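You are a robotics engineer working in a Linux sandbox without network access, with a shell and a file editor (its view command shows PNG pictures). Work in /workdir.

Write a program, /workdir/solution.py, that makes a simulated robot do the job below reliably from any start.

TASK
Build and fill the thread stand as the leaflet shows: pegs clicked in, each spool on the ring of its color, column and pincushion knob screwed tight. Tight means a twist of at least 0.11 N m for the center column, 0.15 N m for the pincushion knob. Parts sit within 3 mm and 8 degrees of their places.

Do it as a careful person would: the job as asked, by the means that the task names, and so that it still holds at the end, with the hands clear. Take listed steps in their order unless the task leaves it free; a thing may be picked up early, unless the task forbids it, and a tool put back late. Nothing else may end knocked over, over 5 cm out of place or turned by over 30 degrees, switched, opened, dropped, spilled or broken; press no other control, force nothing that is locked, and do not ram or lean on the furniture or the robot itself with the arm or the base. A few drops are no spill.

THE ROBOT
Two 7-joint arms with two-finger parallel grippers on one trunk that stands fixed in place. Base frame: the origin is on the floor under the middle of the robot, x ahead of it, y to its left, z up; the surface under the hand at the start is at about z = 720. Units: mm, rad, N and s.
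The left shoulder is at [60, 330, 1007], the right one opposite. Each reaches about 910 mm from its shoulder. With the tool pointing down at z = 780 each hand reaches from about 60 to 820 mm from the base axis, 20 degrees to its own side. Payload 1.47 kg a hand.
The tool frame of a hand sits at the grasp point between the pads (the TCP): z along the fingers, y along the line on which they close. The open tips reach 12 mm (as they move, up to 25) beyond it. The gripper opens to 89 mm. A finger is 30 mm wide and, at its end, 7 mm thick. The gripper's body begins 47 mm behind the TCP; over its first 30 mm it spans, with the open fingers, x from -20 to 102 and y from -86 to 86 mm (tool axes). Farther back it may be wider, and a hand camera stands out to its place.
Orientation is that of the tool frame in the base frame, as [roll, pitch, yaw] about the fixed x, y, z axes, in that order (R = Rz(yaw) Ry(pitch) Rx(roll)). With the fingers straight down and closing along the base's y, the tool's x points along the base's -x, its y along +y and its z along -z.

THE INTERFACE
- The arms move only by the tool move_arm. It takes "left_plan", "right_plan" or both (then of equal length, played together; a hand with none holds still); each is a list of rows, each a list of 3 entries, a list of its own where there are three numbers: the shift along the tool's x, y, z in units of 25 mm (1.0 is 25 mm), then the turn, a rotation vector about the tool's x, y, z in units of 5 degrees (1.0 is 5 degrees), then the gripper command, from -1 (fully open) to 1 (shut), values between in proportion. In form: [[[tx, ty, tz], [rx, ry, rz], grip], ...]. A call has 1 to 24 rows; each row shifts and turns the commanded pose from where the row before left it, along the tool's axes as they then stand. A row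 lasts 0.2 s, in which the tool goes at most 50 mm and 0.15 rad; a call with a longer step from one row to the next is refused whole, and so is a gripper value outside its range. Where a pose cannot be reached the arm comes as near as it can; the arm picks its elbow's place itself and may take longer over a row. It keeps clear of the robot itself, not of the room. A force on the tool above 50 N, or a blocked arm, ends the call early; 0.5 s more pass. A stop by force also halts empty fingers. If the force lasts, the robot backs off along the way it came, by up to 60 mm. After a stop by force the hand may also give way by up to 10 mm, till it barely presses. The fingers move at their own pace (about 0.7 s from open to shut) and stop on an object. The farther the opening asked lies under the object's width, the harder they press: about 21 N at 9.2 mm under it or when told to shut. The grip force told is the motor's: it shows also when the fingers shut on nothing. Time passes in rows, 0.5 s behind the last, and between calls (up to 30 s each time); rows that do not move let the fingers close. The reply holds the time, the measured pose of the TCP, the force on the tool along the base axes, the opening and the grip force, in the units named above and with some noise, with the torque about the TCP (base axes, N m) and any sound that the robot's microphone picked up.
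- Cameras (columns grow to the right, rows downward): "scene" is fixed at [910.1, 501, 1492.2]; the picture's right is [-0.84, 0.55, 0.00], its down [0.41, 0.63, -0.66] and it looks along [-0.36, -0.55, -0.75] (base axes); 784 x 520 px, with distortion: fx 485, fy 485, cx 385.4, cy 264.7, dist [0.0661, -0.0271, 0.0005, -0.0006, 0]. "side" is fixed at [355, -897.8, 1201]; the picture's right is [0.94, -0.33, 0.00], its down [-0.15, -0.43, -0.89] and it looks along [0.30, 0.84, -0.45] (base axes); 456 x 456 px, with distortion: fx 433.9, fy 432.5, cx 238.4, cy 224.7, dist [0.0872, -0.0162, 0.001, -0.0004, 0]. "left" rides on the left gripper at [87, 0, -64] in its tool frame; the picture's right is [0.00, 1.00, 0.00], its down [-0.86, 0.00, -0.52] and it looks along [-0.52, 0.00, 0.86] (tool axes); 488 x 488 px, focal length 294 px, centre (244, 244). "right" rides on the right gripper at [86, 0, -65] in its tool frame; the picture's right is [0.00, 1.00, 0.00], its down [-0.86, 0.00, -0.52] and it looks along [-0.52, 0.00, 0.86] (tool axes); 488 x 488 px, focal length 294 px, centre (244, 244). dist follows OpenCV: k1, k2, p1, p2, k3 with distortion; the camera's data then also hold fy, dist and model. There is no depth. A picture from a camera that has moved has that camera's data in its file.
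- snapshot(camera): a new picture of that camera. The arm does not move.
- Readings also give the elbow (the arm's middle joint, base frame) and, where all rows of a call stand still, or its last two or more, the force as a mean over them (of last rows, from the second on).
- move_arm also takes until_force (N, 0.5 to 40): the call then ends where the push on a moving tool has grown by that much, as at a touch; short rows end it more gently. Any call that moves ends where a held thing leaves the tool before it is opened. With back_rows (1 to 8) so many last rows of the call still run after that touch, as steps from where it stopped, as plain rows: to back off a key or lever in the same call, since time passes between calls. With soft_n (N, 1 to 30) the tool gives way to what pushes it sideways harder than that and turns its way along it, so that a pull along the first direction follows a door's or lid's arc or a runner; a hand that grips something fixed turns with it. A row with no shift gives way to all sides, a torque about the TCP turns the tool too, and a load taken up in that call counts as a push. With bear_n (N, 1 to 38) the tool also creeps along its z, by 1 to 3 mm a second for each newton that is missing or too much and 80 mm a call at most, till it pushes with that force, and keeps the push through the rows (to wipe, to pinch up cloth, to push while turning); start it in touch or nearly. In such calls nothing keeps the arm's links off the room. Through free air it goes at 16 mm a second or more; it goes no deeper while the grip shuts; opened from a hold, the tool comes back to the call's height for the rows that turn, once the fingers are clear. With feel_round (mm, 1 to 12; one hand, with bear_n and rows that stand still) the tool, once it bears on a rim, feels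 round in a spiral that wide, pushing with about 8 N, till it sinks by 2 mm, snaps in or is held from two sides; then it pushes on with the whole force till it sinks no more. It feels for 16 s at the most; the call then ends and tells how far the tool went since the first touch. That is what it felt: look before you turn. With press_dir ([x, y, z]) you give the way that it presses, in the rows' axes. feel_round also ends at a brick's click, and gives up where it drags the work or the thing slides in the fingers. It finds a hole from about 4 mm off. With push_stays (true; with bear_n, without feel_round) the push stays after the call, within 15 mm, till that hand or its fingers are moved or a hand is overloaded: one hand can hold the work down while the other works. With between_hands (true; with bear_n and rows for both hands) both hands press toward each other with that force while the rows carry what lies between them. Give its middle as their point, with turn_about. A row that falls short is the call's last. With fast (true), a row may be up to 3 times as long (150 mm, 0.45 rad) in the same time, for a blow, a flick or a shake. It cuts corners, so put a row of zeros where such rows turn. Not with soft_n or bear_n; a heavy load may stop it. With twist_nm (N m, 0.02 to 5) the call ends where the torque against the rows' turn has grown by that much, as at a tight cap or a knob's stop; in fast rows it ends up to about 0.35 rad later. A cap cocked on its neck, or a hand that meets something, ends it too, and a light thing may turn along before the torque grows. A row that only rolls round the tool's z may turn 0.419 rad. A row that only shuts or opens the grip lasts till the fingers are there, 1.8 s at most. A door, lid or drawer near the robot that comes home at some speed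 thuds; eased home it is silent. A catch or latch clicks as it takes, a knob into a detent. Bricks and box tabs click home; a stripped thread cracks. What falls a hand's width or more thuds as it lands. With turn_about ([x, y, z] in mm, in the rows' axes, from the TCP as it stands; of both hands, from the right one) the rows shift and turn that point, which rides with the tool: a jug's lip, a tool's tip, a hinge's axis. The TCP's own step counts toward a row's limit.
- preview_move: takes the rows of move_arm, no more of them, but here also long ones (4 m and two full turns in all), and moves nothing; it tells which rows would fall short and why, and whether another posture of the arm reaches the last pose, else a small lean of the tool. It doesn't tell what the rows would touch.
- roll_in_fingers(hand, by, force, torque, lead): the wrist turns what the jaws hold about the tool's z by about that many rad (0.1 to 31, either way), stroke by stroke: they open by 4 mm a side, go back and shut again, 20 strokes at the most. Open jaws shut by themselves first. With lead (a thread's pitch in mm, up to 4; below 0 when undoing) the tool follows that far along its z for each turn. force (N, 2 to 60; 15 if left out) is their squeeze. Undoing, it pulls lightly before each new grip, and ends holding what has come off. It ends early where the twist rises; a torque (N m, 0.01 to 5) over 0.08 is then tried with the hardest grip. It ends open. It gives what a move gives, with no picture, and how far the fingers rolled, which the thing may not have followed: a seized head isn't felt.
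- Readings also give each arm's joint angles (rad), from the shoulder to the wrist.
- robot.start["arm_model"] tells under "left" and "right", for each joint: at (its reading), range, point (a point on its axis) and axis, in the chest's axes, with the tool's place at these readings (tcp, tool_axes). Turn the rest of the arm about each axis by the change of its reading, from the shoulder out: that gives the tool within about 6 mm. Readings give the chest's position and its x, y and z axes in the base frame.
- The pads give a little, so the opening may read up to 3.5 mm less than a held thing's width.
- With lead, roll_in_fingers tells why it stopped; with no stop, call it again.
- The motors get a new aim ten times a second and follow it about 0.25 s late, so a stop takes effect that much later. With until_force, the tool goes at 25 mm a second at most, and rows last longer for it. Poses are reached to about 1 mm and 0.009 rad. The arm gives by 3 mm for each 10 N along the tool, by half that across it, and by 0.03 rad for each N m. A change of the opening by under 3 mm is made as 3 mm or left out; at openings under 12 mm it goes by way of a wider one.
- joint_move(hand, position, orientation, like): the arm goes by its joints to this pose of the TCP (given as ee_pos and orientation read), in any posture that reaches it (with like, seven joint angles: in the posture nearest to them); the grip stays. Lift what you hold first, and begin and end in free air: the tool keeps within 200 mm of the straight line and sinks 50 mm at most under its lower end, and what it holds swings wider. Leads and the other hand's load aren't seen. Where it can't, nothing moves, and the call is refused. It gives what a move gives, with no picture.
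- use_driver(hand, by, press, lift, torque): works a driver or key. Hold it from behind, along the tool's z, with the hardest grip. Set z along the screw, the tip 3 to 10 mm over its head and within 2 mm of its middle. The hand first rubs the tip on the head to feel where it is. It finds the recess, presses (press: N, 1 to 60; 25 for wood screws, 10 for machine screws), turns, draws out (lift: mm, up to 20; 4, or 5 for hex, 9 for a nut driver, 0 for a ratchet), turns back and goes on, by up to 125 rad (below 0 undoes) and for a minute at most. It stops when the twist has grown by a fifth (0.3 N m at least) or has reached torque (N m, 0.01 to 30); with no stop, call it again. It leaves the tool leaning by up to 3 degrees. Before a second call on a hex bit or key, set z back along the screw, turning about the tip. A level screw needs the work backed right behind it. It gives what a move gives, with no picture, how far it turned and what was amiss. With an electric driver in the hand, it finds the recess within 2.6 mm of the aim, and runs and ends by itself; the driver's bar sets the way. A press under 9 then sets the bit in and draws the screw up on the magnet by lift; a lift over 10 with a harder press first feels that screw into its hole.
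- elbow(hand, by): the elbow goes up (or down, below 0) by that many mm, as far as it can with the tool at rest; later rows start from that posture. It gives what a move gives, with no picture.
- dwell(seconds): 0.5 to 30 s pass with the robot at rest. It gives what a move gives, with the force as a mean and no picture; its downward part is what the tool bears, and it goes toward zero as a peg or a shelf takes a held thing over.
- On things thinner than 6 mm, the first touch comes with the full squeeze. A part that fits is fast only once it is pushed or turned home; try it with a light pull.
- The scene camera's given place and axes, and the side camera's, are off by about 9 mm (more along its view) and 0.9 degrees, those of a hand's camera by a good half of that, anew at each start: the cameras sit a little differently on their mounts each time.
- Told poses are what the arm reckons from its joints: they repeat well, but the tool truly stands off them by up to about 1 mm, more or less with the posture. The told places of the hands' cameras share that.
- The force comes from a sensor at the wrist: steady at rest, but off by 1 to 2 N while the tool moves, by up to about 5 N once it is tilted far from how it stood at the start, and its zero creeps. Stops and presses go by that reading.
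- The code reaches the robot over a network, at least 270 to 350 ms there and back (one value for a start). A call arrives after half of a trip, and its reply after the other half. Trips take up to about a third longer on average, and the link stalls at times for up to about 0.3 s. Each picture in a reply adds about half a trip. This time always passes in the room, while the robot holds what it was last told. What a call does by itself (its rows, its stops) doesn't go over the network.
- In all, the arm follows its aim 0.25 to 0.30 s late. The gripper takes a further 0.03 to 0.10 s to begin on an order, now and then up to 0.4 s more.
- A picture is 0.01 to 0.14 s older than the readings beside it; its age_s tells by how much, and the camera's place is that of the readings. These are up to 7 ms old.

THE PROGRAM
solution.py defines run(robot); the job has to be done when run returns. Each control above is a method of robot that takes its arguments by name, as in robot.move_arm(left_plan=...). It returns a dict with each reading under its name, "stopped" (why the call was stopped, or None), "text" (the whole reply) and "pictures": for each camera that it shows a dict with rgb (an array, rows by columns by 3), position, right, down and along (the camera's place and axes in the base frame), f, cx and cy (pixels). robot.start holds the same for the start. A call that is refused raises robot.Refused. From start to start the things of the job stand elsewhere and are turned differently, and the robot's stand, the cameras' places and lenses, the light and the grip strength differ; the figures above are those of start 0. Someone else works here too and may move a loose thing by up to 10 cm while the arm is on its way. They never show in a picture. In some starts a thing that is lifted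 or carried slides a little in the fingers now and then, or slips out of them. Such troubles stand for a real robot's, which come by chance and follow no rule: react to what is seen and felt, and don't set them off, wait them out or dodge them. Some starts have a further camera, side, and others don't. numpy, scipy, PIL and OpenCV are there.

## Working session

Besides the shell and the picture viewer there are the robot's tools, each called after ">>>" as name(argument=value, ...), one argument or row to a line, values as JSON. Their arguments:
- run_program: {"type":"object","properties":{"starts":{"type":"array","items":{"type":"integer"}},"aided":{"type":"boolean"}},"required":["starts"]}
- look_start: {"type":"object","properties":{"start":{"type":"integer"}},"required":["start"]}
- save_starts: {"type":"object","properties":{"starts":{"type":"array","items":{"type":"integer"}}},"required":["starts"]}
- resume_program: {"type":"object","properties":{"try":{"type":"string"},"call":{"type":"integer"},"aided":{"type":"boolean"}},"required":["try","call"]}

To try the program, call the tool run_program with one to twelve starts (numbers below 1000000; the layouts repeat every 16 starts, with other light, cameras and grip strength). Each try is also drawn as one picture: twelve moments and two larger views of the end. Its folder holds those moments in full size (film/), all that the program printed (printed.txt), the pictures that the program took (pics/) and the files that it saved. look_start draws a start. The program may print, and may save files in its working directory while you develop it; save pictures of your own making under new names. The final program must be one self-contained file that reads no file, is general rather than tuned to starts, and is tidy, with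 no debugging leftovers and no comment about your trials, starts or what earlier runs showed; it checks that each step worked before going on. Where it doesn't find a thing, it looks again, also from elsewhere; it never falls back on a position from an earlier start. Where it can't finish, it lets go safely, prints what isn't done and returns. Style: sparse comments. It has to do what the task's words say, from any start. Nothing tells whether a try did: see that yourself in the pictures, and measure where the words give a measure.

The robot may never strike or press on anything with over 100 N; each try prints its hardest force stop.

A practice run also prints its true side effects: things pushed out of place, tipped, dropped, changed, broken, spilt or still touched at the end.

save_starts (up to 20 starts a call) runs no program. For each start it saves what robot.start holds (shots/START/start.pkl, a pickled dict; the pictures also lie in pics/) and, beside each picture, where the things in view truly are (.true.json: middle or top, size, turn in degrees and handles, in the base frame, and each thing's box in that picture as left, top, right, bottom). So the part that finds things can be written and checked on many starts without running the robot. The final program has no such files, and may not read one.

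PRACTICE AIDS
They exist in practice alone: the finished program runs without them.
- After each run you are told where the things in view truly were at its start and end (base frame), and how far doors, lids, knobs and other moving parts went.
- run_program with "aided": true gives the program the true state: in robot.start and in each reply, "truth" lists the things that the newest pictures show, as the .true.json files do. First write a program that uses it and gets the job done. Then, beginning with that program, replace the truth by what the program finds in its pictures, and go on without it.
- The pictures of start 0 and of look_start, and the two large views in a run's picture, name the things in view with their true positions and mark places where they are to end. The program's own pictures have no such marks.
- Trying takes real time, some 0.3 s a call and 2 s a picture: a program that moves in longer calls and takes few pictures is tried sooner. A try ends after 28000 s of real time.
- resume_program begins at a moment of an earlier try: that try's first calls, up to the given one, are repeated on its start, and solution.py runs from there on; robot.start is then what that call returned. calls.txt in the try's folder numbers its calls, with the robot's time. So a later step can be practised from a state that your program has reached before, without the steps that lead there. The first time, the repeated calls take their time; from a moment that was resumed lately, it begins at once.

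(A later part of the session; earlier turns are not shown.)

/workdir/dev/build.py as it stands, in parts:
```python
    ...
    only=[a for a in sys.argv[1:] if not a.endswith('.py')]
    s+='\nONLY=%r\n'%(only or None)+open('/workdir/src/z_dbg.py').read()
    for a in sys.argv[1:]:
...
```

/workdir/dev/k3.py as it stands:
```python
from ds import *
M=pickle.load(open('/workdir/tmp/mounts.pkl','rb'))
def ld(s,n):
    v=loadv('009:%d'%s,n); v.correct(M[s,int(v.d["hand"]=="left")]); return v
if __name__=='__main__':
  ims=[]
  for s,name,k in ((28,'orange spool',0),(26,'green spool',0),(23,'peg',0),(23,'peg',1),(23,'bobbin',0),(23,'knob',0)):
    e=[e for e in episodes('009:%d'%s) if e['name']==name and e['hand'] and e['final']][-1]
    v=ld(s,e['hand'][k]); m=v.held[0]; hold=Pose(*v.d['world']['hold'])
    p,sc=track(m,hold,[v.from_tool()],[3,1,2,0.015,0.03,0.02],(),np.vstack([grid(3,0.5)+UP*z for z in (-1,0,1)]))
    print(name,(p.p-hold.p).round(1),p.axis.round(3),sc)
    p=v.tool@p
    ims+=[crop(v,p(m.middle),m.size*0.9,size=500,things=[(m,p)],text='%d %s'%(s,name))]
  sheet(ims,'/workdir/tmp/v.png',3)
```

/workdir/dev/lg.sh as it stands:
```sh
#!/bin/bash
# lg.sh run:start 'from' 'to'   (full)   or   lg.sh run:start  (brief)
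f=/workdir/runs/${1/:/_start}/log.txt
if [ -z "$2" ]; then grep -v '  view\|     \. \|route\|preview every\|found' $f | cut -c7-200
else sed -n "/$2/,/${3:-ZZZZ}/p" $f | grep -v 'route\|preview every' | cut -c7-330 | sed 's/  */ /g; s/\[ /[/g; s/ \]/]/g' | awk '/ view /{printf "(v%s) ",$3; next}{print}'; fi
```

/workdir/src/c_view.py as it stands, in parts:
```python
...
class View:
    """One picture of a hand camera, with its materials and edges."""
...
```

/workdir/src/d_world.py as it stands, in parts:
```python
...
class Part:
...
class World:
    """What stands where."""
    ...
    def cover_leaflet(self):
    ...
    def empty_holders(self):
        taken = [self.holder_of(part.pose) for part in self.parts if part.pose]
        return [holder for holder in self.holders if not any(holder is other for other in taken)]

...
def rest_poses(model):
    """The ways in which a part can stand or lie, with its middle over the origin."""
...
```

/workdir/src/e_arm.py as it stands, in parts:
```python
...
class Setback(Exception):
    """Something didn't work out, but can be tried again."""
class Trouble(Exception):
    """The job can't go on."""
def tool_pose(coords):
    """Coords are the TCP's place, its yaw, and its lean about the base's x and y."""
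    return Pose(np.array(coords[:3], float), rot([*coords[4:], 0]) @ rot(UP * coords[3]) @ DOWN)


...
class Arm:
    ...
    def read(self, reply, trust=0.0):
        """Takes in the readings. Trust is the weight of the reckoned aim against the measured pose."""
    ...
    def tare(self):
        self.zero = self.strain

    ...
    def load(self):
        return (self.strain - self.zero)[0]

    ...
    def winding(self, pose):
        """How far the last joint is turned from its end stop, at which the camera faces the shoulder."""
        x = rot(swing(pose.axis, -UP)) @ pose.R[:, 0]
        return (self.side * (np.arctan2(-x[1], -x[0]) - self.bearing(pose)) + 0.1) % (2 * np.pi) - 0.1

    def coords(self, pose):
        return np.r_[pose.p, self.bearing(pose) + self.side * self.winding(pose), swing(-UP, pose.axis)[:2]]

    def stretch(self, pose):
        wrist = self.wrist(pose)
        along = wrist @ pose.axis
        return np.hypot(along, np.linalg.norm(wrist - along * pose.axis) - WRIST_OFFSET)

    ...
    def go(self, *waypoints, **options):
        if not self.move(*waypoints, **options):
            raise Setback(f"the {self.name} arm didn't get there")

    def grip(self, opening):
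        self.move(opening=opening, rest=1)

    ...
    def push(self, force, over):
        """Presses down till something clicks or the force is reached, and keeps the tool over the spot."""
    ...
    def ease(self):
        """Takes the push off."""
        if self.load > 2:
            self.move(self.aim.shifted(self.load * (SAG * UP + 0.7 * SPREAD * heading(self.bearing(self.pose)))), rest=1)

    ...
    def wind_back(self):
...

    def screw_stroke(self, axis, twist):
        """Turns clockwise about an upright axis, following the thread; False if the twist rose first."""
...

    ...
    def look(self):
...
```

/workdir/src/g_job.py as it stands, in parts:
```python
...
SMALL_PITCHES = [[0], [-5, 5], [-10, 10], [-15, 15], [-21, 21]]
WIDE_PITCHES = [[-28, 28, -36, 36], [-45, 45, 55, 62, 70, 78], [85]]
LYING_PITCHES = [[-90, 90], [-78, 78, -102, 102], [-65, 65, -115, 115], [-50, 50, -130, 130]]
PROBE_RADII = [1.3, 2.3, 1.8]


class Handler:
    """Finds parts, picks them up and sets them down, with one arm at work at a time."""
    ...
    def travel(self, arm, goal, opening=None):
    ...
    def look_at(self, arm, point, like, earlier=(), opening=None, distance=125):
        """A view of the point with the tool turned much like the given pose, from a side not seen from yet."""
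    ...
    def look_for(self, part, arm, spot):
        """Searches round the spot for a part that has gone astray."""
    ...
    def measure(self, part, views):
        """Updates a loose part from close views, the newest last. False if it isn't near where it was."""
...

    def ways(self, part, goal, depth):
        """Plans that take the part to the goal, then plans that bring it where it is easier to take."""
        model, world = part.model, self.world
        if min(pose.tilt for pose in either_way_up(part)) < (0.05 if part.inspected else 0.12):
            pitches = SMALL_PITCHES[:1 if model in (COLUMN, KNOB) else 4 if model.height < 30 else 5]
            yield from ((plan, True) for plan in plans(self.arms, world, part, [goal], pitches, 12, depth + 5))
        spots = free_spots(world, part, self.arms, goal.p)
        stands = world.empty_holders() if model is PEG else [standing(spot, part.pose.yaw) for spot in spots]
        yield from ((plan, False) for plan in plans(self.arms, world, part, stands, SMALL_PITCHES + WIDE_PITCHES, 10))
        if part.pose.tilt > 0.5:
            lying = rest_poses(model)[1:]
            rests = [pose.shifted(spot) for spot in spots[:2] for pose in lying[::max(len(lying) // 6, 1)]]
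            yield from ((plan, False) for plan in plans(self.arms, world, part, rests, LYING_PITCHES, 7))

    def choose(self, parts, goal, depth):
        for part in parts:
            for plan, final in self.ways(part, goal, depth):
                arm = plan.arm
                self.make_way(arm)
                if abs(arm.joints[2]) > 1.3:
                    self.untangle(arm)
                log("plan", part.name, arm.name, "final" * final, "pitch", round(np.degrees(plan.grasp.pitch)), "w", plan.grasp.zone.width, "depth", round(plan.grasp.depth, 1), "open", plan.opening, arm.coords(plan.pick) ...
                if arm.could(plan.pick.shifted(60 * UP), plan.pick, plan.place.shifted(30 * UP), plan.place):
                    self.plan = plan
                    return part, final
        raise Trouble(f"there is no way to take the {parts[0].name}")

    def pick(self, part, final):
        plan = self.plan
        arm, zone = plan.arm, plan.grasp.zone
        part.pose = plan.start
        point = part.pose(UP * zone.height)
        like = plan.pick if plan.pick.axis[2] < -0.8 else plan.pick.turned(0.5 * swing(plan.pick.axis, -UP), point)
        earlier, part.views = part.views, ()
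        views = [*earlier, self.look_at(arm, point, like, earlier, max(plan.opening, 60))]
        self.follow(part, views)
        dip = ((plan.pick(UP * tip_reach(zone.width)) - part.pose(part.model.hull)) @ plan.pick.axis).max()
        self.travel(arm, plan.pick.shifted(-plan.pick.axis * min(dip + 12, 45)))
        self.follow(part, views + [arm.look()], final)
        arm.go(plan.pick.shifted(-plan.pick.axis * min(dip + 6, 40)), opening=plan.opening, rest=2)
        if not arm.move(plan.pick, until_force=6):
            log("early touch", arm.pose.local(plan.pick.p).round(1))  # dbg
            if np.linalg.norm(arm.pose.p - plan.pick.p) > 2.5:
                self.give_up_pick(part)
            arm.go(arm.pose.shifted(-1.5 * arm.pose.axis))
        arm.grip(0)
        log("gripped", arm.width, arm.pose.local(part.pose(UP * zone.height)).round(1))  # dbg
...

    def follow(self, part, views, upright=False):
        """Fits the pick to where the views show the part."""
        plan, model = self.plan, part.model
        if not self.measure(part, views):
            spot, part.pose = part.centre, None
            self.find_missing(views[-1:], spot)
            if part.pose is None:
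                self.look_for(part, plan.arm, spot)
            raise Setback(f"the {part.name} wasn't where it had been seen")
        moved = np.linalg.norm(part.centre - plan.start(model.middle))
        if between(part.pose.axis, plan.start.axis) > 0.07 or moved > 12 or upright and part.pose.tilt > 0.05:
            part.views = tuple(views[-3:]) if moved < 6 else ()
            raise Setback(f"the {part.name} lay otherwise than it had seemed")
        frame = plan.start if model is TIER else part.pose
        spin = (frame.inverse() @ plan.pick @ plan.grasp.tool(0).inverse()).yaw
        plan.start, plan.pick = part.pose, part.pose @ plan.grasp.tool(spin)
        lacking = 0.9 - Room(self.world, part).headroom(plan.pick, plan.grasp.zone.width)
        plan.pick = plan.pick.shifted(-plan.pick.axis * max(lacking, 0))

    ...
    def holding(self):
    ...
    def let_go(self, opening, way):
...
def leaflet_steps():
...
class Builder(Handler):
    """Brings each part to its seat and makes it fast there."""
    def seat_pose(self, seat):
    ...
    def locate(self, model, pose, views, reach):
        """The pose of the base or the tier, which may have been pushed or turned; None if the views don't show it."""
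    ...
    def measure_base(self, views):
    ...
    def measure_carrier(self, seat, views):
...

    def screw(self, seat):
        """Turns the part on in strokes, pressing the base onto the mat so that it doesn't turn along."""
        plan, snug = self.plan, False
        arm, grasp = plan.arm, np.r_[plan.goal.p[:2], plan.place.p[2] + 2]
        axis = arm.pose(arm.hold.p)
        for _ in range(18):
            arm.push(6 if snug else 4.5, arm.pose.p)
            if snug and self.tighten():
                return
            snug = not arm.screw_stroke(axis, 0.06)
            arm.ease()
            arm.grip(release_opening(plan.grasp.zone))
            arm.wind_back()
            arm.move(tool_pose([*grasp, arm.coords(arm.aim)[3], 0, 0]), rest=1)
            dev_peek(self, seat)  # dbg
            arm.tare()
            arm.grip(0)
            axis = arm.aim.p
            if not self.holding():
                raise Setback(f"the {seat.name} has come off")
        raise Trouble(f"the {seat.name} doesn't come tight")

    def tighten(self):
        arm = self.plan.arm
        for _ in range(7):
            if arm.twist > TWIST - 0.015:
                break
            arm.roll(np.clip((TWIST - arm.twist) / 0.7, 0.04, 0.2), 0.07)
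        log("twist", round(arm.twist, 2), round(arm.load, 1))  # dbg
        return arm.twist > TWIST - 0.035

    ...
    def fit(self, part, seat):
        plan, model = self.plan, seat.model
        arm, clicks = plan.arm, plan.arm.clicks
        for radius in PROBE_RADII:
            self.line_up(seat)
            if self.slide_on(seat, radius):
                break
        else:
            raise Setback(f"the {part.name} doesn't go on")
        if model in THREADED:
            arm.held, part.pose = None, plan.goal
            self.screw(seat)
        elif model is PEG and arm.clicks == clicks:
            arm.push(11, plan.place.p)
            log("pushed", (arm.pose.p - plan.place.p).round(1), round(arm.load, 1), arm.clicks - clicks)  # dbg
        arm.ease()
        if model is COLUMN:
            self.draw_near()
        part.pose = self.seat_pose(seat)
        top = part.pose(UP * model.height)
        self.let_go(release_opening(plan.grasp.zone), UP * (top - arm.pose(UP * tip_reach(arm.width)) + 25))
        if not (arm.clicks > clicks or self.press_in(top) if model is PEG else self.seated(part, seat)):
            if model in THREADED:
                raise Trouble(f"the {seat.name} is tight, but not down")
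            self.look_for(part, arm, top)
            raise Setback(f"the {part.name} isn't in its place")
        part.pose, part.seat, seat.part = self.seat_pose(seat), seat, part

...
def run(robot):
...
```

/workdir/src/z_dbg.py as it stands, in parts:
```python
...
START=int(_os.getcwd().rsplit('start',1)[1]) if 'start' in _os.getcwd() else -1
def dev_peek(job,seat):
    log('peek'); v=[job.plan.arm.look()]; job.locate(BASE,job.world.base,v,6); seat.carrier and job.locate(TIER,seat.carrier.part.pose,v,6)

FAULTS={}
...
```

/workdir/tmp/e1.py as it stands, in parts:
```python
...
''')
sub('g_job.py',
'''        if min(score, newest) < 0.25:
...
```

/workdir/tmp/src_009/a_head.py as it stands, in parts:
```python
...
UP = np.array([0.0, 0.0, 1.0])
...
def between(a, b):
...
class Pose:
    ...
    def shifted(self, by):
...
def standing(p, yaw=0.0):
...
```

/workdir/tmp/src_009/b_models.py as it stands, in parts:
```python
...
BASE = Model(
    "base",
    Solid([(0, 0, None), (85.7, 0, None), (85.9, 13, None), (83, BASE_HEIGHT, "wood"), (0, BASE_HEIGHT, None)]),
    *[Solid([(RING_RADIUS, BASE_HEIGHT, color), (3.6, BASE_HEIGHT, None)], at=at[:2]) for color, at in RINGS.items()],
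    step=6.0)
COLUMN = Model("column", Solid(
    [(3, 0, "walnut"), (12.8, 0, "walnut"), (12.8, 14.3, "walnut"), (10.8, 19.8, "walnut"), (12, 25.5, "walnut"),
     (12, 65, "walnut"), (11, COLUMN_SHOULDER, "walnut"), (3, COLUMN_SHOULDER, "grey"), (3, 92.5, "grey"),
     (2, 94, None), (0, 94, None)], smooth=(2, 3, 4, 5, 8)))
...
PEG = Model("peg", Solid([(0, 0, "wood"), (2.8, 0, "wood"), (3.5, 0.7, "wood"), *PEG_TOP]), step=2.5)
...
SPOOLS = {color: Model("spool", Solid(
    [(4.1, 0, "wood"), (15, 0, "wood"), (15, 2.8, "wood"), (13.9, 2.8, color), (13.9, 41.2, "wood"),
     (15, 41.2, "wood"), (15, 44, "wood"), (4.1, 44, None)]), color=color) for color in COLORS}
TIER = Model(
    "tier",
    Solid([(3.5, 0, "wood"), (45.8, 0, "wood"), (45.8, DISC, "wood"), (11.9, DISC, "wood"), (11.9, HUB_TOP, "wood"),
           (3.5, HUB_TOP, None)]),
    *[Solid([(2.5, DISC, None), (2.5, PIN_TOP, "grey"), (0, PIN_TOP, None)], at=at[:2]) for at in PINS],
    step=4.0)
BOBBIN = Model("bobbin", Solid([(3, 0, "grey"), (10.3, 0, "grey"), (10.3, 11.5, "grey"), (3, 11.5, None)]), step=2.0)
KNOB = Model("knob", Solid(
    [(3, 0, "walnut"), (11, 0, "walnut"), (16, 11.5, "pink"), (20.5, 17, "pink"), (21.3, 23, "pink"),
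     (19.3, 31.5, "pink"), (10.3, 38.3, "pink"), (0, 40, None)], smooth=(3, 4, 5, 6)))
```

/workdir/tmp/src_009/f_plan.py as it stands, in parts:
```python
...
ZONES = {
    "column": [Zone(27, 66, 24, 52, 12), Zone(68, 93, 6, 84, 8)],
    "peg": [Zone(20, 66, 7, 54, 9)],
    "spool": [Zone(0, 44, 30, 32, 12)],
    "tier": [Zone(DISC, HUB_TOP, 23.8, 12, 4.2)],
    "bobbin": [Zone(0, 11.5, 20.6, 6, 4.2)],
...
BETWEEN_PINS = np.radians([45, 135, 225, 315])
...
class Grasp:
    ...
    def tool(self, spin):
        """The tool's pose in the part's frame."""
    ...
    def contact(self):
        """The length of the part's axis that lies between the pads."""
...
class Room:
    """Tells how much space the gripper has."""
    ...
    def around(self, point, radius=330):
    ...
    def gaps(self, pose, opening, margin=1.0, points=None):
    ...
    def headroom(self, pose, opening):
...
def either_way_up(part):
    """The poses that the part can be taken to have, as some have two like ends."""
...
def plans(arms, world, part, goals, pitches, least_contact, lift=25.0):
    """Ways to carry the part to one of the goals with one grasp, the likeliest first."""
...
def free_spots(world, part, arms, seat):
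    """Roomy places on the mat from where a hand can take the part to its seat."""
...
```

```bash
cd /workdir/dev; cat vlib.py | head -40; python3 vlib.py 011:34 70:0:plain 71:0:plain 72:0:plain 73:0:plain; ls ../runs/011_start34 ../runs/011_start34/film | head -40; cat ../runs/011_start34/printed.txt
```

```text
import sys, pickle, glob, os, time
import numpy as np
for f in sorted(glob.glob('/workdir/src/[a-d]_*.py')): exec(compile(open(f).read(),f,'exec'))
np.set_printoptions(suppress=True,linewidth=200)
MODELS={'peg':PEG,'column':COLUMN,'tier':TIER,'bobbin':BOBBIN,'knob':KNOB,**{c+' spool':m for c,m in SPOOLS.items()}}
def rundir(r): return glob.glob('/workdir/runs/%s'%r.replace(':','_start').zfill(0))[0] if '/' not in r else r
def loadv(run,n):
    d=pickle.load(open('%s/v%03d.pkl'%(rundir(run),int(n)),'rb')); d['rgb']=cv2.imdecode(d['jpg'],1)
    v=View(d,d['width'],d['mount'],d['white']); v.d=d; v.things=[]; v.held=None; v.n=n
    w=d.get('world')
    if w:
        v.things=[(BASE,Pose(*w['base']))]
        for name,p,seat,held in w['parts']:
            if held: v.held=(MODELS[name],v.tool@Pose(*w['hold']))
            elif p: v.things.append((MODELS[name],Pose(*p)))
    return v
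def crop(v,c,half,size=420,things=None,text='',dots=True):
    u=v.project(c); s=half*294/np.linalg.norm(v.camera.p-c); k=size/2/s
    im=cv2.warpAffine(v.rgb[...,::-1].copy(),np.array([[k,0,size/2-u[0]*k],[0,k,size/2-u[1]*k]]),(size,size),flags=cv2.INTER_CUBIC)
    im=(255*(im/255.)**0.75).astype(np.uint8)
    for m,pose in (things if things is not None else v.things+([v.held] if v.held else [])) if dots else []:
        if v.camera.local(pose.p)[2]<20: continue
        for p in (v.project(v.outline(m,pose)[0])-u)*k+size/2: cv2.circle(im,tuple(np.round(p).astype(int).tolist()),1,(0,255,0) if m.color!='green' else (255,0,255),-1)
    cv2.putText(im,text,(3,12),0,.45,(0,255,255),1)
    return im
def sheet(ims,out,cols=3):
    ims=list(ims)
    while len(ims)%cols: ims.append(ims[0]*0)
    cv2.imwrite(out,np.vstack([np.hstack(ims[i:i+cols]) for i in range(0,len(ims),cols)]))
if __name__=='__main__':
    # vlib.py run:start n[:half[:plain]] ...   half=0 whole picture
    run=sys.argv[1]; ims=[]
    for a in sys.argv[2:]:
        if '_' in a or a.count(':') and len(a.split(':')[0])==3 and a[0]=='0': run=a; continue
        a=a.split(':'); v=loadv(run,a[0]); half=float(a[1]) if len(a)>1 else 0
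        if half: c=v.held[1](v.held[0].middle*0.5) if v.held else v.tool([0,0,50])
        else: c=v.camera([0,0,100]); half=83
        ims.append(crop(v,c,half,text=run+' '+a[0],dots=len(a)<3))
    sheet(ims,'/workdir/tmp/v.png',min(3,len(ims)))
../runs/011_start34:
calls.txt
film
film.png
log.txt
pics
printed.txt
solution.py
v001.pkl
v002.pkl
v003.pkl
v004.pkl
v005.pkl
v006.pkl
v007.pkl
v008.pkl
v009.pkl
v010.pkl
v011.pkl
v012.pkl
v013.pkl
v014.pkl
v015.pkl
v016.pkl
v017.pkl
v018.pkl
v019.pkl
v020.pkl
v021.pkl
v022.pkl
v023.pkl
v024.pkl
v025.pkl
v026.pkl
v027.pkl
v028.pkl
v029.pkl
v030.pkl
v031.pkl
v032.pkl
peg at yellow: injected drop
bobbin 1: injected drop
pincushion knob: the pincushion knob has come off
pincushion knob: the knob wasn't where it had been seen
Stopped: no knob is to be found.
 1780, in candidates
    raise Trouble(f"no {loose[0].name} is to be found")
<run_path>.Trouble: no knob is to be found

Not done: peg at orange, peg at red, peg at purple, peg at blue, peg at green, orange spool, red spool, purple spool, blue spool, green spool, bobbin 2, bobbin 3, bobbin 4, pincushion knob
```

View /workdir/tmp/v.png

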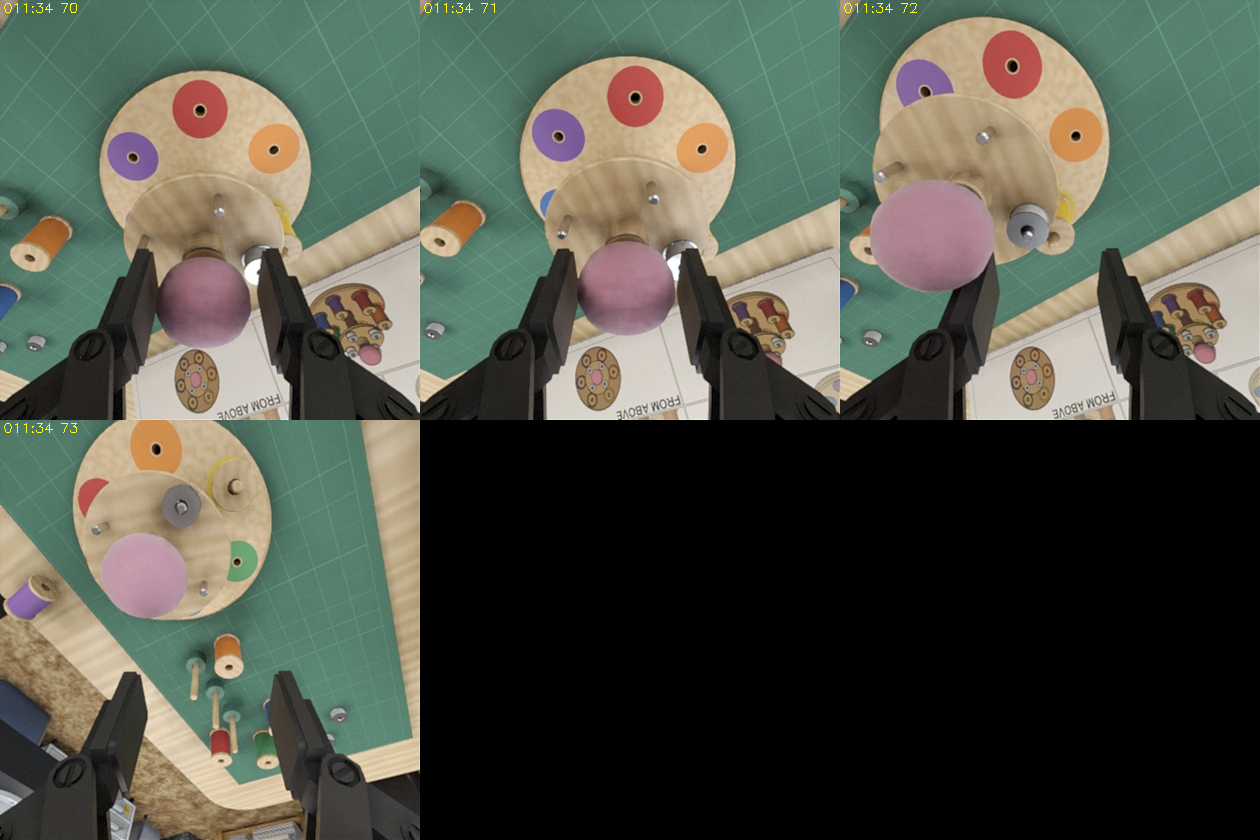

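```bash
cd /workdir; sed -n '/===== pincushion/,$p' runs/011_start34/log.txt | grep -n 'stopped\|heard' | cut -c1-400 | head; tail -5 runs/011_start34/calls.txt | cut -c1-300; grep -n '' runs/011_start34/calls.txt | awk -F'[ :]' 'NR>1' | grep -E ' (69[0-9]|70[0-9])\.' | cut -c1-260
```

```text
30:[1383   563]     . r [650.1 -71.7 871. ] [-2.23  0.   -0.  ] F [0.4 0.1 0. ] T 0.0 w 41.7 28.1 q [-0.3 -0.6] | stopped in row 5 (right hand): TOUCH
36:[1404   570]     . r [643.9 -67.8 871.1] [-2.23 -0.01  0.  ] F [-0.1  0.   0.1] T 0.0 w 41.7 28.3 q [-0.3 -0.6] | stopped in row 4 (right hand): TOUCH
41:[1425   575]     . r [644.7 -68.1 868.5] [-2.22 -0.    0.  ] F [-0.2  0.2 -3.3] T 0.02 w 41.7 27.6 q [-0.3 -0.6] | stopped in row 4 (right hand): TOUCH
46:[1447   581]     . r [644.6 -67.7 867.9] [-2.23  0.    0.01] F [ 0.3 -0.2 -3.7] T -0.01 w 41.7 27.9 q [-0.3 -0.6] | stopped in row 4 (right hand): TOUCH
101:[1800   676]     . r [645.9 -68.5 860.3] [-3.86 -0.01  0.  ] F [ 0.3 -1.3  0.3] T 0.0 w 40.8 26.3 q [-0.5  0.9] | stopped in row 24 (right hand): the torque grew by the amount asked; the commanded pose is now the measured one
448 818.0 s move_arm
449 818.4 s snapshot
450 821.6 s move_arm
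451 822.7 s move_arm
452 826.0 s move_arm
378:378 690.6 s move_arm
379:379 692.0 s move_arm
380:380 693.5 s move_arm
381:381 694.9 s move_arm
382:382 696.4 s move_arm
383:383 701.7 s move_arm
384:384 702.9 s move_arm
385:385 704.7 s move_arm
386:386 707.9 s move_arm
387:387 709.2 s move_arm
388:388 709.5 s snapshot
```

```bash
cd /workdir; ls runs; for r in 009_start28 009_start26 010_start23 010_start28 011_start32 011_start34; do echo == $r; grep -A4 'peek' runs/$r/log.txt | grep 'carrier' | awk '{printf "%s ", $0; print ""}' | sed 's/.*carrier //; s/  */ /g; s/725.[0-9]\]/]/; s/807.[0-9]\]/]/' | tr '\n' ';' | cut -c1-1100; echo; done
```

```text
002_start0
003_start2
004_start2
005_start1
005_start11
005_start12
005_start15
005_start4
005_start5
005_start7
005_start8
006_start6
006_start9
007_start14
007_start3
007_start6
007_start9
008_start14
008_start6
008_start7
008_start9
009_start17
009_start21
009_start22
009_start23
009_start26
009_start28
010_start17
010_start21
010_start22
010_start23
010_start26
010_start28
011_start32
011_start34
== 009_start28
base [642.5 -15. 726.3] 29.6 0.75 ;base [643.3 -15. 726.2] 29.6 0.72 ;base [643.4 -14.6 726.3] 29.6 0.7 ;base [643.2 -15.1 726.2] 29.6 0.73 ;base [642. -14. 726.3] 28.4 0.75 ;base [642. -15. 726.3] 28.6 0.7 ;base [638.1 -18.4 726.2] 26.5 0.49 ;base [638.4 -17.7 726.2] 26.4 0.47 ;base [639.7 -15.8 726.2] 27.6 0.57 ;tier [639.4 -15.3 808.2] 45.9 0.54 ;base [638.5 -17.3 726.2] 25.7 0.54 ;tier [638.4 -16.7 808.2] 44.5 0.58 ;base [638.6 -16.6 726.2] 25.8 0.51 ;tier [638.5 -15.8 808.2] 44.6 0.57 ;base [638.9 -15.5 726.2] 25.8 0.52 ;tier [638.6 -14.9 808.2] 44.2 0.57 ;base [639. -14.1 726.2] 25.1 0.49 ;base [638.3 -14.5 726.2] 25.2 0.49 ;base [637.6 -14.6 726.2] 25.3 0.51 ;

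== 009_start26
base [647.1 -16.2 726.2] 29.4 0.69 ;base [646.2 -17.5 726.2] 28.6 0.66 ;base [648.4 -16.1 726.2] 27.7 0.71 ;base [647.7 -14.5 726.3] 27.2 0.69 ;base [646.6 -16.8 726.3] 26.8 0.67 ;base [647.1 -16.9 726.2] 26.7 0.69 ;

== 010_start23

== 010_start28

== 011_start32
base [ 647.4 -115. ] 30.4 0.73 ;base [ 647. -114.1 ] 30.0 0.72 ;base [ 647.5 -113.4 ] 29.8 0.67 ;base [ 646.1 -114.7 ] 30.3 0.73 ;base [ 647.9 -113.6 ] 30.3 0.68 ;base [ 645.9 -114.2 ] 30.8 0.72 ;

== 011_start34
base [648. -64.5 ] 29.7 0.67 ;base [648.4 -63.1 ] 29.8 0.61 ;base [647. -64.3 ] 29.6 0.67 ;base [647.2 -63.5 ] 29.5 0.64 ;base [648. -64.3 ] 29.4 0.57 ;base [647.4 -64.7 ] 29.2 0.65 ;base [647. -65.4 ] 31.5 0.59 ;tier [647.8 -65.8 ] 45.8 0.58 ;base [644.3 -66.7 ] 30.0 0.64 ;tier [644.8 -67.2 ] 44.4 0.57 ;base [645.3 -64.6 ] 28.4 0.59 ;tier [646. -65.1 ] 42.7 0.59 ;base [647.7 -69.7 ] 23.7 0.59 ;tier [648.3 -70.3 ] 38.1 0.59 ;base [643. -65.3 ] 21.1 0.61 ;base [642.5 -68.9 ] 31.9 0.02 ;
```

```bash
cd /workdir; dev/lg.sh 011:32 '===== bobbin tier' 'Trace' | cut -c1-250 | head -30; cat dev/t15.py | head -30; cat dev/t14.py | head -50
```

```text
 396] ===== bobbin tier
 396] plan tier left final pitch 15 w 23.8 depth 3.4 open 37.8 [794.4 192.2 759.1 3.3 0. -0.2] [647.5 -114. 842.1 3.1 0. -0.3]
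 400] . l [708. 176.4 783.8] [3.32 0.04 -0.16] F [-0.1 0.3 0.1] T 0.0 w 59.6 0.0 q [-0.5 0.2]
(v42)  400] measure tier [791.3 191.7 734.7] moved [0.2 -0.1 -0.6] tilt 5.8 0.77 0.77
 402] . l [789. 190.7 789.4] [3.33 0.05 -0.15] F [0. 0.2 -0.1] T -0.01 w 59.6 0.0 q [-0.5 0.3]
(v43)  402] measure tier [791.3 191.7 734.6] moved [0. 0. -0.] tilt 5.9 0.8 0.8
 402] SETBACK the tier lay otherwise than it had seemed
 402] Traceback (most recent call last):
from k3 import *
log=print
import k3,vlib; vlib.log=print
for s,a in ((26,0),(17,1),(28,0)):
    V=[loadv('009:%d'%s,n) for n in range(1+9*a,10+9*a)]; t=time.time()
    for felt in (False,True):
        m,b=calibrate(V,726,felt); print(s,a,(m*[1,1,1,1e3,1e3,1e3]).round(1),b.p.round(2),time.time()-t)
    print((M[s,a]*[1,1,1,1e3,1e3,1e3]).round(1))
def world(v):
    w=World.__new__(World); d=v.d['world']; w.base=standing([*d['base'][0][:2],726]); w.mat_z=726; w.table_z=720; w.mat=Pose(*d['mat'][:2]); w.mat_size=d['mat'][2]; w.leaflet=Pose(*d['leaflet'][:2]); w.leaflet_width=d['leaflet'][2]; w.holders=[]; w.parts=[]; return w
for s in (26,23):
  for e in [e for e in episodes('009:%d'%s) if e['name']=='knob'][:4]:
    v=ld(s,e['pick'][0]); w=world(v); guess=[t for t in v.things if t[0] is KNOB][0][1]
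    a=w.settle(KNOB,guess,[v]); b=w.search(KNOB,[v],[],1,guess(KNOB.middle),5)
    print(s,'guess tilt %.0f'%np.degrees(guess.tilt),[(round(np.degrees(p.tilt)),round(sc,2)) for p,sc in [a]+b], 'upright', w.fit_at_rest(KNOB,standing([*guess(22*UP)[:2],726]),[v],(),5)[1].round(2))
from t4 import *
import t4; t4.dev_peek=lambda *a:None
class Mock:
    start=R.start; Refused=KeyError
    def __init__(s,pose,floor): s.cmd=pose; s.floor=floor; s.turn=0; s.w=24; s.calls=0; s.rows=0
    def move_arm(s,right_plan=None,until_force=None,twist_nm=None):
        stop=None; s.calls+=1
        assert 1<=len(right_plan)<=24
        for sh,tu,g in right_plan:
            s.rows+=1; r=np.radians(np.array(tu)*5); assert np.linalg.norm(r)<(0.419 if np.abs(sh).max()<1e-6 and np.abs(r[:2]).max()<1e-6 else 0.15),(sh,r)
            s.cmd=s.cmd@Pose(np.array(sh)*25,rot(r)); s.w=max((1-g)/2*89,24)
            if s.w<=24: s.turn+=r[2]
            if until_force and s.cmd.p[2]<s.floor(s.cmd.p): s.cmd.p[2]=s.floor(s.cmd.p); stop='touch'; break
            if twist_nm and s.turn>25: stop='twist'; break
        p=s.cmd.p.copy(); f=max(s.floor(p)-p[2],0)*(s.w<=24); p[2]+=f
        a=job.arms[0]; q7=a.winding(s.cmd)-3
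        return {'right_ee_pos':p,'right_orientation':Rotation.from_matrix(s.cmd.R).as_euler('xyz'),'right_gripper_width':s.w,'right_joint angles':[0]*6+[q7],'right_ft_force':[0,0,f/0.9],'right_wrist_torque':[0,0,max(s.turn-25,0)*0.45*(s.w<=24)],'stopped':stop,'text':''}
job,V=setup(4); seat=leaflet_steps()[0]; arm=job.arms[0]; col=[p for p in job.world.parts if p.model is COLUMN][0]
col.pose=standing([520,-100,726]); col.inspected=True
job.arms=[arm]; job.choose([col],job.seat_pose(seat),seat.depth); plan=job.plan
arm.held=col; arm.hold=plan.pick.inverse()@col.pose; job.aim_at(seat,3-1.7); print(arm.winding(plan.place))
z=plan.place.p[2]; hole=plan.place.p[:2]+[1.2,-0.6]
m=Mock(plan.place.shifted(21*UP),lambda p:z+(4.3-min(m.turn,26)/6.28 if np.linalg.norm(p[:2]-hole)<0.9 or m.turn>0.1 else 12)); arm.robot=m; arm.opening=0
arm.read(m.move_arm([[[0,0,0],[0,0,0],1]]))
t4.log=print
print(job.slide_on(seat,1.3),m.calls); job.screw(seat); print(m.turn,m.calls,m.rows,arm.pose.p-plan.place.p); arm.ease(); job.draw_near(); job.press_in(arm.pose.p-30*UP)
```

```bash
cd /workdir; cat dev/t4.py; python3 - <<'E'
import os; os.chdir('/workdir/dev')
import sys; sys.path.insert(0,'.')
E
cd dev; python3 vlib.py 011:32 42:0 43:0 43:60
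```

```text
import sys; sys.path.insert(0,'dev')
from t2 import *
for f in sorted(glob.glob('/workdir/src/[e-g]_*.py')): exec(compile(open(f).read(),f,'exec'))
log=log_reply=lambda *a:None
Arm.could=lambda *a:True; Handler.make_way=lambda *a:None
class R: start=pickle.load(open('shots/0/start.pkl','rb'))
def setup(s):
    run=f'runs/005_start{s}'; j=Builder(R)
    fn=f'tmp/w{s}.pkl'; w,V,B=survey(run); j.world=w
    w.holders=[p for p,_ in w.search(RACKED_PEG,V,w.things(),6)]
    w.parts=[Part(PEG,p) for p in w.holders]+[Part(m) for m in [*SPOOLS.values(),KNOB,COLUMN,TIER]+[BOBBIN]*4]
    if os.path.exists(fn):
        for p,q in zip(w.parts,pickle.load(open(fn,'rb'))): p.pose=Pose(*q)
    j.find_missing(V); pickle.dump([(p.pose.p,p.pose.R) for p in w.parts],open(fn,'wb')); return j,V
if __name__=='__main__':
  for s in sys.argv[1:]:
    j,V=setup(s); print('START',s,j.world.base.p.round())
    for seat in leaflet_steps():
        out=''
        for k in range(4):
            t=time.time()
            try: part,final=j.choose(j.candidates(seat),j.seat_pose(seat),seat.depth)
            except Trouble as e: out+=str(e); part=j.candidates(seat)[0]; break
            plan=j.plan; a=plan.arm; out+=' | %s p%d w%d d%.0f o%d t%d/%d %.0fs'%(a.name[0],round(np.degrees(plan.grasp.pitch)),plan.grasp.zone.width,plan.grasp.depth,plan.opening,np.degrees(between(plan.pick.axis,-UP)),np.degrees(between(plan.place.axis,-UP)),time.time()-t)
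            if not final: out+=' from %s to %s'%(part.centre.round(),plan.goal.p[:2].round())
            part.pose=plan.goal
            if final: break
        part.pose=j.seat_pose(seat); part.seat=seat; seat.part=part
        if 'from' in out or 'no way' in out or ' p0 ' not in out and '-v' in os.environ.get('V',''): print(' ',seat.name,out)
```

View /workdir/tmp/v.png

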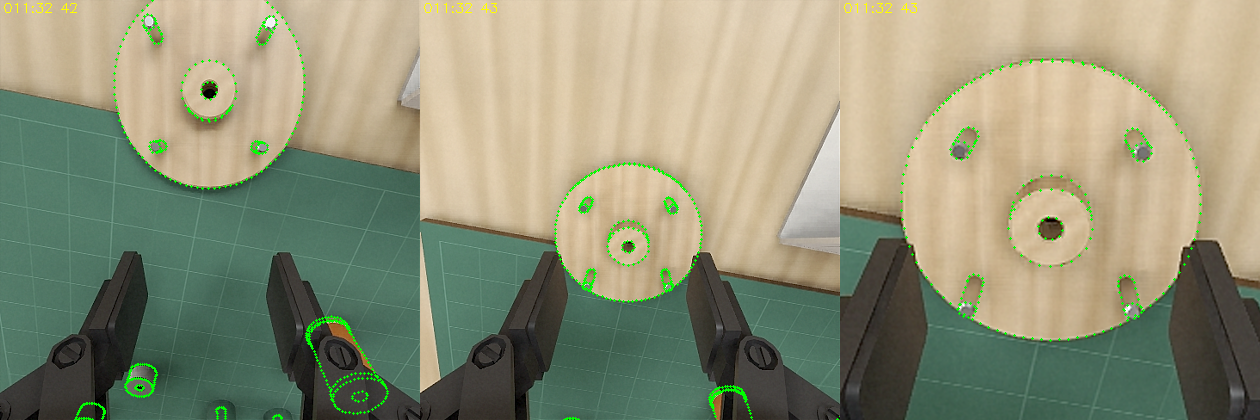

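```bash
cd /workdir; cat > dev/wl.py <<'E'
# a Builder rebuilt from the world state stored with a view
import sys; sys.path.insert(0,'/workdir/dev')
import pickle, glob, os, time
import numpy as np
for f in sorted(glob.glob('/workdir/src/[a-g]_*.py')): exec(compile(open(f).read(),f,'exec'))
np.set_printoptions(suppress=True,linewidth=200)
log=log_reply=lambda *a:None
Arm.could=lambda *a:True; Handler.make_way=lambda *a:None
MODELS={'peg':PEG,'column':COLUMN,'tier':TIER,'bobbin':BOBBIN,'knob':KNOB,**{c+' spool':m for c,m in SPOOLS.items()}}
class R: start=pickle.load(open('/workdir/shots/0/start.pkl','rb'))
def raw(run,n): return pickle.load(open('/workdir/runs/%s/v%03d.pkl'%(run.replace(':','_start'),int(n)),'rb'))
def view(run,n):
    d=raw(run,n); d['rgb']=cv2.imdecode(d['jpg'],1); return View(d,d['width'],d['mount'],d['white'])
def job(run,n):
    d=raw(run,n)['world']; w=World.__new__(World); w.base=Pose(*d['base']); w.mat_z=w.base.p[2]; w.table_z=w.mat_z-6
    w.mat=Pose(*d['mat'][:2]); w.mat_size=d['mat'][2]; w.leaflet=Pose(*d['leaflet'][:2]); w.leaflet_width=d['leaflet'][2]; w.leaflet_points=w.cover_leaflet()
    w.holders=[Pose(*h) for h in d['holders']]; j=Builder(R); j.world=w; j.seats=leaflet_steps(); w.parts=[]
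    for name,p,seat,held in d['parts']:
        part=Part(MODELS[name],p and Pose(*p)); w.parts.append(part)
        if seat: part.seat=[s for s in j.seats if s.name==seat][0]; part.seat.part=part
    return j
def brief(plan):
    return '%s p%d w%d d%.1f o%d t%d/%d'%(plan.arm.name[0],round(np.degrees(plan.grasp.pitch)),plan.grasp.zone.width,plan.grasp.depth,plan.opening,np.degrees(between(plan.pick.axis,-UP)),np.degrees(between(plan.place.axis,-UP)))
E
cat > dev/t16.py <<'E'
from wl import *
j=job('011:32',43); w=j.world; tier=[p for p in w.parts if p.model is TIER][0]; seat=[s for s in j.seats if s.model is TIER][0]
j.measure(tier,[view('011:32',42),view('011:32',43)]); print(tier.pose.p,tier.pose.axis,np.degrees(tier.pose.yaw),w.mat.p,w.mat_size,w.mat.yaw,w.leaflet.p,w.leaflet_width)
print('spots',free_spots(w,tier,j.arms,j.seat_pose(seat).p))
room=Room(w,tier).around(tier.centre)
for arm in j.arms[1:]:
  for pitch in (0,5,10,15,21,28,36):
    for depth in (4.2,3.4,2.6,1.8):
        g=Grasp(ZONES['tier'][0],np.radians(pitch),depth); out=[]
        for spin in BETWEEN_PINS:
            pose=tier.pose@g.tool(spin); own=tier.pose(TIER.cloud)
            out.append('%4.0f w%.1f h%.1f g%.1f own%.1f'%(arm.stretch(pose.shifted(20*UP)),arm.winding(pose),room.headroom(pose,23.8),room.gaps(pose,30).min(),room.gaps(pose,30,0,own).min()))
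        print(pitch,depth,g.contact(),' | '.join(out))
E
cd dev; python3 t16.py
```

```text
[790.17437998 191.72836295 723.70727318] [ 0.10264511 -0.00168424  0.99471662] 55.56251325442607 [ 626.         -115.          725.17201506] [876. 294.] 1.5707963267948966 [ 808.80546402 -114.          719.17201506] 420.0
spots [array([ 666.        , -255.        ,  725.17201506]), array([ 706.        , -295.        ,  725.17201506]), array([ 646.        , -315.        ,  725.17201506]), array([ 706.        , -355.        ,  725.17201506])]
0 4.2 8.5  696 w1.9 h7.9 g0.0 own2.3 |  696 w3.5 h8.0 g25.0 own2.3 |  696 w5.1 h7.9 g25.0 own2.3 |  696 w0.4 h8.0 g25.0 own2.3
0 3.4 7.5  696 w1.9 h8.7 g0.0 own3.1 |  696 w3.5 h8.8 g25.0 own3.1 |  696 w5.1 h8.7 g25.0 own3.1 |  696 w0.4 h8.8 g25.0 own3.1
0 2.6 6.5  696 w1.9 h9.5 g0.0 own3.1 |  696 w3.5 h9.6 g25.0 own3.1 |  696 w5.1 h9.5 g25.0 own3.1 |  696 w0.4 h9.6 g25.0 own3.1
0 1.8 6.0  696 w1.9 h10.3 g0.0 own3.1 |  696 w3.5 h10.4 g25.0 own3.1 |  696 w5.1 h10.3 g25.0 own3.1 |  696 w0.4 h10.4 g25.0 own3.1
5 4.2 8.5  689 w1.9 h7.5 g0.9 own1.4 |  676 w3.5 h11.6 g25.0 own1.2 |  704 w5.1 h7.0 g25.0 own1.3 |  716 w0.4 h9.0 g25.0 own1.2
5 3.4 7.5  689 w1.9 h8.3 g1.0 own2.1 |  676 w3.5 h12.4 g25.0 own2.0 |  704 w5.1 h7.8 g25.0 own2.1 |  716 w0.4 h9.8 g25.0 own2.0
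5 2.6 6.5  689 w1.9 h9.1 g1.4 own2.9 |  677 w3.5 h13.2 g25.0 own2.8 |  704 w5.1 h8.6 g25.0 own2.9 |  716 w0.4 h10.6 g25.0 own2.8
5 1.8 6.0  689 w1.9 h9.8 g2.0 own3.1 |  677 w3.5 h14.0 g25.0 own3.1 |  704 w5.1 h9.4 g25.0 own3.1 |  716 w0.4 h11.4 g25.0 own3.1
10 4.2 8.5  682 w1.9 h6.9 g5.7 own0.6 |  658 w3.5 h11.2 g25.0 own0.8 |  712 w5.1 h6.6 g25.0 own0.8 |  736 w0.3 h9.6 g25.0 own0.8
10 3.4 7.5  682 w1.9 h7.7 g6.2 own1.0 |  658 w3.5 h12.0 g25.0 own1.6 |  712 w5.1 h7.4 g25.0 own1.6 |  736 w0.3 h10.4 g25.0 own1.6
10 2.6 6.5  682 w1.9 h8.5 g6.3 own1.4 |  657 w3.5 h12.8 g25.0 own2.4 |  712 w5.1 h8.2 g25.0 own2.4 |  736 w0.3 h11.2 g25.0 own2.4
10 1.8 6.0  682 w1.9 h9.3 g6.3 own1.4 |  657 w3.5 h13.6 g25.0 own3.1 |  712 w5.1 h9.0 g25.0 own3.1 |  737 w0.3 h11.9 g25.0 own2.6
15 4.2 8.5  674 w1.9 h6.5 g13.1 own0.7 |  637 w3.5 h10.6 g25.0 own0.5 |  721 w5.1 h6.2 g25.0 own0.8 |  758 w0.3 h9.3 g25.0 own0.8
15 3.4 7.5  674 w1.9 h7.2 g13.2 own1.1 |  637 w3.5 h11.4 g25.0 own1.2 |  721 w5.1 h7.0 g25.0 own1.2 |  758 w0.3 h10.1 g25.0 own1.2
15 2.6 6.5  675 w1.9 h8.0 g13.4 own1.1 |  637 w3.5 h12.2 g25.0 own1.9 |  721 w5.1 h7.7 g25.0 own1.9 |  759 w0.3 h10.8 g25.0 own1.9
15 1.8 6.0  675 w1.9 h8.8 g13.6 own1.2 |  637 w3.5 h13.0 g25.0 own2.6 |  721 w5.1 h8.5 g25.0 own2.6 |  759 w0.3 h11.6 g25.0 own2.0
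21 4.2 8.5  666 w1.8 h5.8 g23.6 own0.0 |  613 w3.5 h9.9 g25.0 own0.0 |  733 w5.2 h5.5 g11.1 own0.7 |  785 w0.3 h8.7 g25.0 own0.5
21 3.4 7.5  666 w1.8 h6.5 g24.0 own0.8 |  613 w3.6 h10.7 g25.0 own0.6 |  733 w5.2 h6.3 g11.1 own1.2 |  786 w0.3 h9.4 g25.0 own1.2
21 2.6 6.5  666 w1.8 h7.3 g24.3 own1.4 |  613 w3.6 h11.5 g25.0 own1.4 |  733 w5.2 h7.0 g11.1 own1.4 |  786 w0.3 h10.2 g25.0 own1.4
21 1.8 6.0  666 w1.8 h8.0 g24.7 own2.0 |  613 w3.6 h12.2 g25.0 own2.0 |  733 w5.2 h7.8 g11.1 own2.0 |  786 w0.3 h10.9 g25.0 own2.0
28 4.2 8.5  658 w1.8 h5.1 g25.0 own0.0 |  587 w3.6 h9.2 g25.0 own0.0 |  747 w5.2 h4.9 g0.0 own0.0 |  816 w0.3 h8.1 g25.0 own0.0
28 3.4 7.5  658 w1.8 h5.8 g25.0 own0.0 |  587 w3.6 h9.9 g25.0 own0.0 |  747 w5.2 h5.6 g0.0 own0.8 |  817 w0.3 h8.8 g25.0 own0.5
28 2.6 6.5  658 w1.8 h6.5 g25.0 own0.7 |  587 w3.6 h10.6 g25.0 own0.4 |  747 w5.2 h6.3 g0.0 own1.5 |  817 w0.3 h9.5 g25.0 own1.3
28 1.8 6.0  658 w1.8 h7.2 g25.0 own1.5 |  587 w3.6 h11.4 g25.0 own1.2 |  747 w5.2 h7.0 g0.0 own1.6 |  818 w0.3 h10.1 g25.0 own1.6
36 4.2 9.0  651 w1.8 h4.4 g25.0 own0.0 |  562 w3.6 h8.4 g25.0 own0.0 |  763 w5.2 h4.3 g0.0 own0.0 |  851 w0.3 h7.6 g25.0 own0.0
36 3.4 8.0  651 w1.8 h5.1 g25.0 own0.0 |  561 w3.6 h9.1 g25.0 own0.0 |  763 w5.2 h4.9 g0.0 own0.0 |  851 w0.3 h8.2 g25.0 own0.0
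36 2.6 7.0  651 w1.8 h5.8 g25.0 own0.0 |  561 w3.6 h9.8 g25.0 own0.2 |  763 w5.2 h5.6 g0.0 own0.8 |  852 w0.3 h8.8 g25.0 own0.4
36 1.8 6.0  651 w1.8 h6.4 g25.0 own0.4 |  561 w3.6 h10.5 g25.0 own0.3 |  764 w5.2 h6.2 g0.0 own1.6 |  852 w0.3 h9.4 g25.0 own1.2
```

```bash
cd /workdir; python3 - <<'E'
import sys; sys.path.insert(0,'/workdir/dev'); from ed import *
cut('g_job.py','    def ways(self, part, goal, depth):','    def choose(self, parts','''    def ways(self, part, goal, depth):
        """Plans that take the part to the goal, and plans that stand it where it is easier to take."""
        model, world = part.model, self.world
        tilt = min(pose.tilt for pose in either_way_up(part))
        pitches = SMALL_PITCHES[:1 if model in (COLUMN, KNOB) else 4 if model.kind == "bobbin" else 5]
        direct = ((plan, True) for plan in plans(self.arms, world, part, [goal], pitches, 12, depth + 5))
        if tilt < (0.3 if model is TIER else LEVEL_TILT if part.inspected else 0.12):
            yield from direct
        spots = free_spots(world, part, self.arms, goal.p)
        stands = world.empty_holders() if model is PEG else [standing(spot, part.pose.yaw) for spot in spots]
        yield from ((plan, False) for plan in plans(self.arms, world, part, stands, SMALL_PITCHES + WIDE_PITCHES, 10))
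        if tilt < 0.5:
            yield from direct
        else:
            lying = rest_poses(model)[1:]
            rests = [pose.shifted(spot) for spot in spots[:2] for pose in lying[::max(len(lying) // 6, 1)]]
            yield from ((plan, False) for plan in plans(self.arms, world, part, rests, LYING_PITCHES, 7))

''')
sub('g_job.py','PROBE_RADII = [1.3, 2.3, 1.8]\n','PROBE_RADII = [1.3, 2.3, 1.8]\nLEVEL_TILT = 0.05\n',
'''        part.pose = plan.start
        point = part.pose(UP * zone.height)
''','''        part.pose, presumed_level = plan.start, final and not part.inspected and part.model is not TIER
        point = part.pose(UP * zone.height)
''','self.follow(part, views + [arm.look()], final)','self.follow(part, views + [arm.look()], presumed_level)',
'def follow(self, part, views, upright=False):','def follow(self, part, views, level=False):','upright and part.pose.tilt > 0.05','level and part.pose.tilt > LEVEL_TILT')
cut('g_job.py','    def screw(self, seat):','    def tighten(self):','''    def screw(self, part, seat):
        """Turns the part on in strokes, pressing the base onto the mat so that it doesn't turn along."""
        plan, snug = self.plan, False
        arm, axis = plan.arm, (plan.arm.pose(plan.arm.hold.p) + plan.goal.p) / 2
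        arm.held, part.pose = None, plan.goal
        for _ in range(20):
            arm.push(6 if snug else 4.5, arm.pose.p)
            if snug and self.tighten():
                return
            snug = not snug and not arm.screw_stroke(axis, 0.06)
            axis = self.regrip(part, seat)
        raise Trouble(f"the {seat.name} doesn't come tight")

    def regrip(self, part, seat):
        """Lets go, winds the wrist back and takes the part anew on the stand's axis, which shifts with each stroke."""
        plan, arm = self.plan, self.plan.arm
        arm.ease()
        arm.grip(plan.grasp.zone.width + 20)
        arm.wind_back()
        views, start = [arm.look()], arm.aim
        while not self.measure_base(views[-1:]):
            if len(views) > 2:
                raise Trouble("the stand isn't where it was")
            views.append(self.look_at(arm, self.world.base.p + 100 * UP, start, views, None, 160))
        self.measure_carrier(seat, views[-1:])
        part.pose = self.seat_pose(seat)
        axis = np.r_[(part.pose.p + self.world.base.p)[:2] / 2, plan.place.p[2] + 2]
        grasp = tool_pose([*axis, arm.coords(start)[3], 0, 0])
        if np.linalg.norm((axis - arm.pose.p)[:2]) > 8:
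            self.travel(arm, grasp.shifted(45 * UP))
        arm.go(grasp, rest=1)
        arm.tare()
        arm.grip(0)
        if not self.holding():
            self.let_go(plan.opening, 45 * UP)
            self.look_for(part, arm, axis)
            raise Setback(f"the {seat.name} has come off")
        return axis

''')
sub('g_job.py','''            arm.held, part.pose = None, plan.goal
            self.screw(seat)
''','''            self.screw(part, seat)
''')
sub('z_dbg.py','''def dev_peek(job,seat):
    log('peek'); v=[job.plan.arm.look()]; job.locate(BASE,job.world.base,v,6); seat.carrier and job.locate(TIER,seat.carrier.part.pose,v,6)
''','')
E
cat > dev/t16.py <<'E'
from wl import *
j=job('011:32',43); w=j.world; tier=[p for p in w.parts if p.model is TIER][0]; seat=[s for s in j.seats if s.model is TIER][0]
j.measure(tier,[view('011:32',42),view('011:32',43)])
for plan,final in itertools.islice(j.ways(tier,j.seat_pose(seat),seat.depth),4): print(final,brief(plan))
E
cd dev; python3 t16.py
```

```text
True l p15 w23 d3.4 o37 t9/14
True l p-15 w23 d3.4 o37 t9/14
True l p21 w23 d2.6 o37 t15/21
True l p-21 w23 d2.6 o37 t15/21
```

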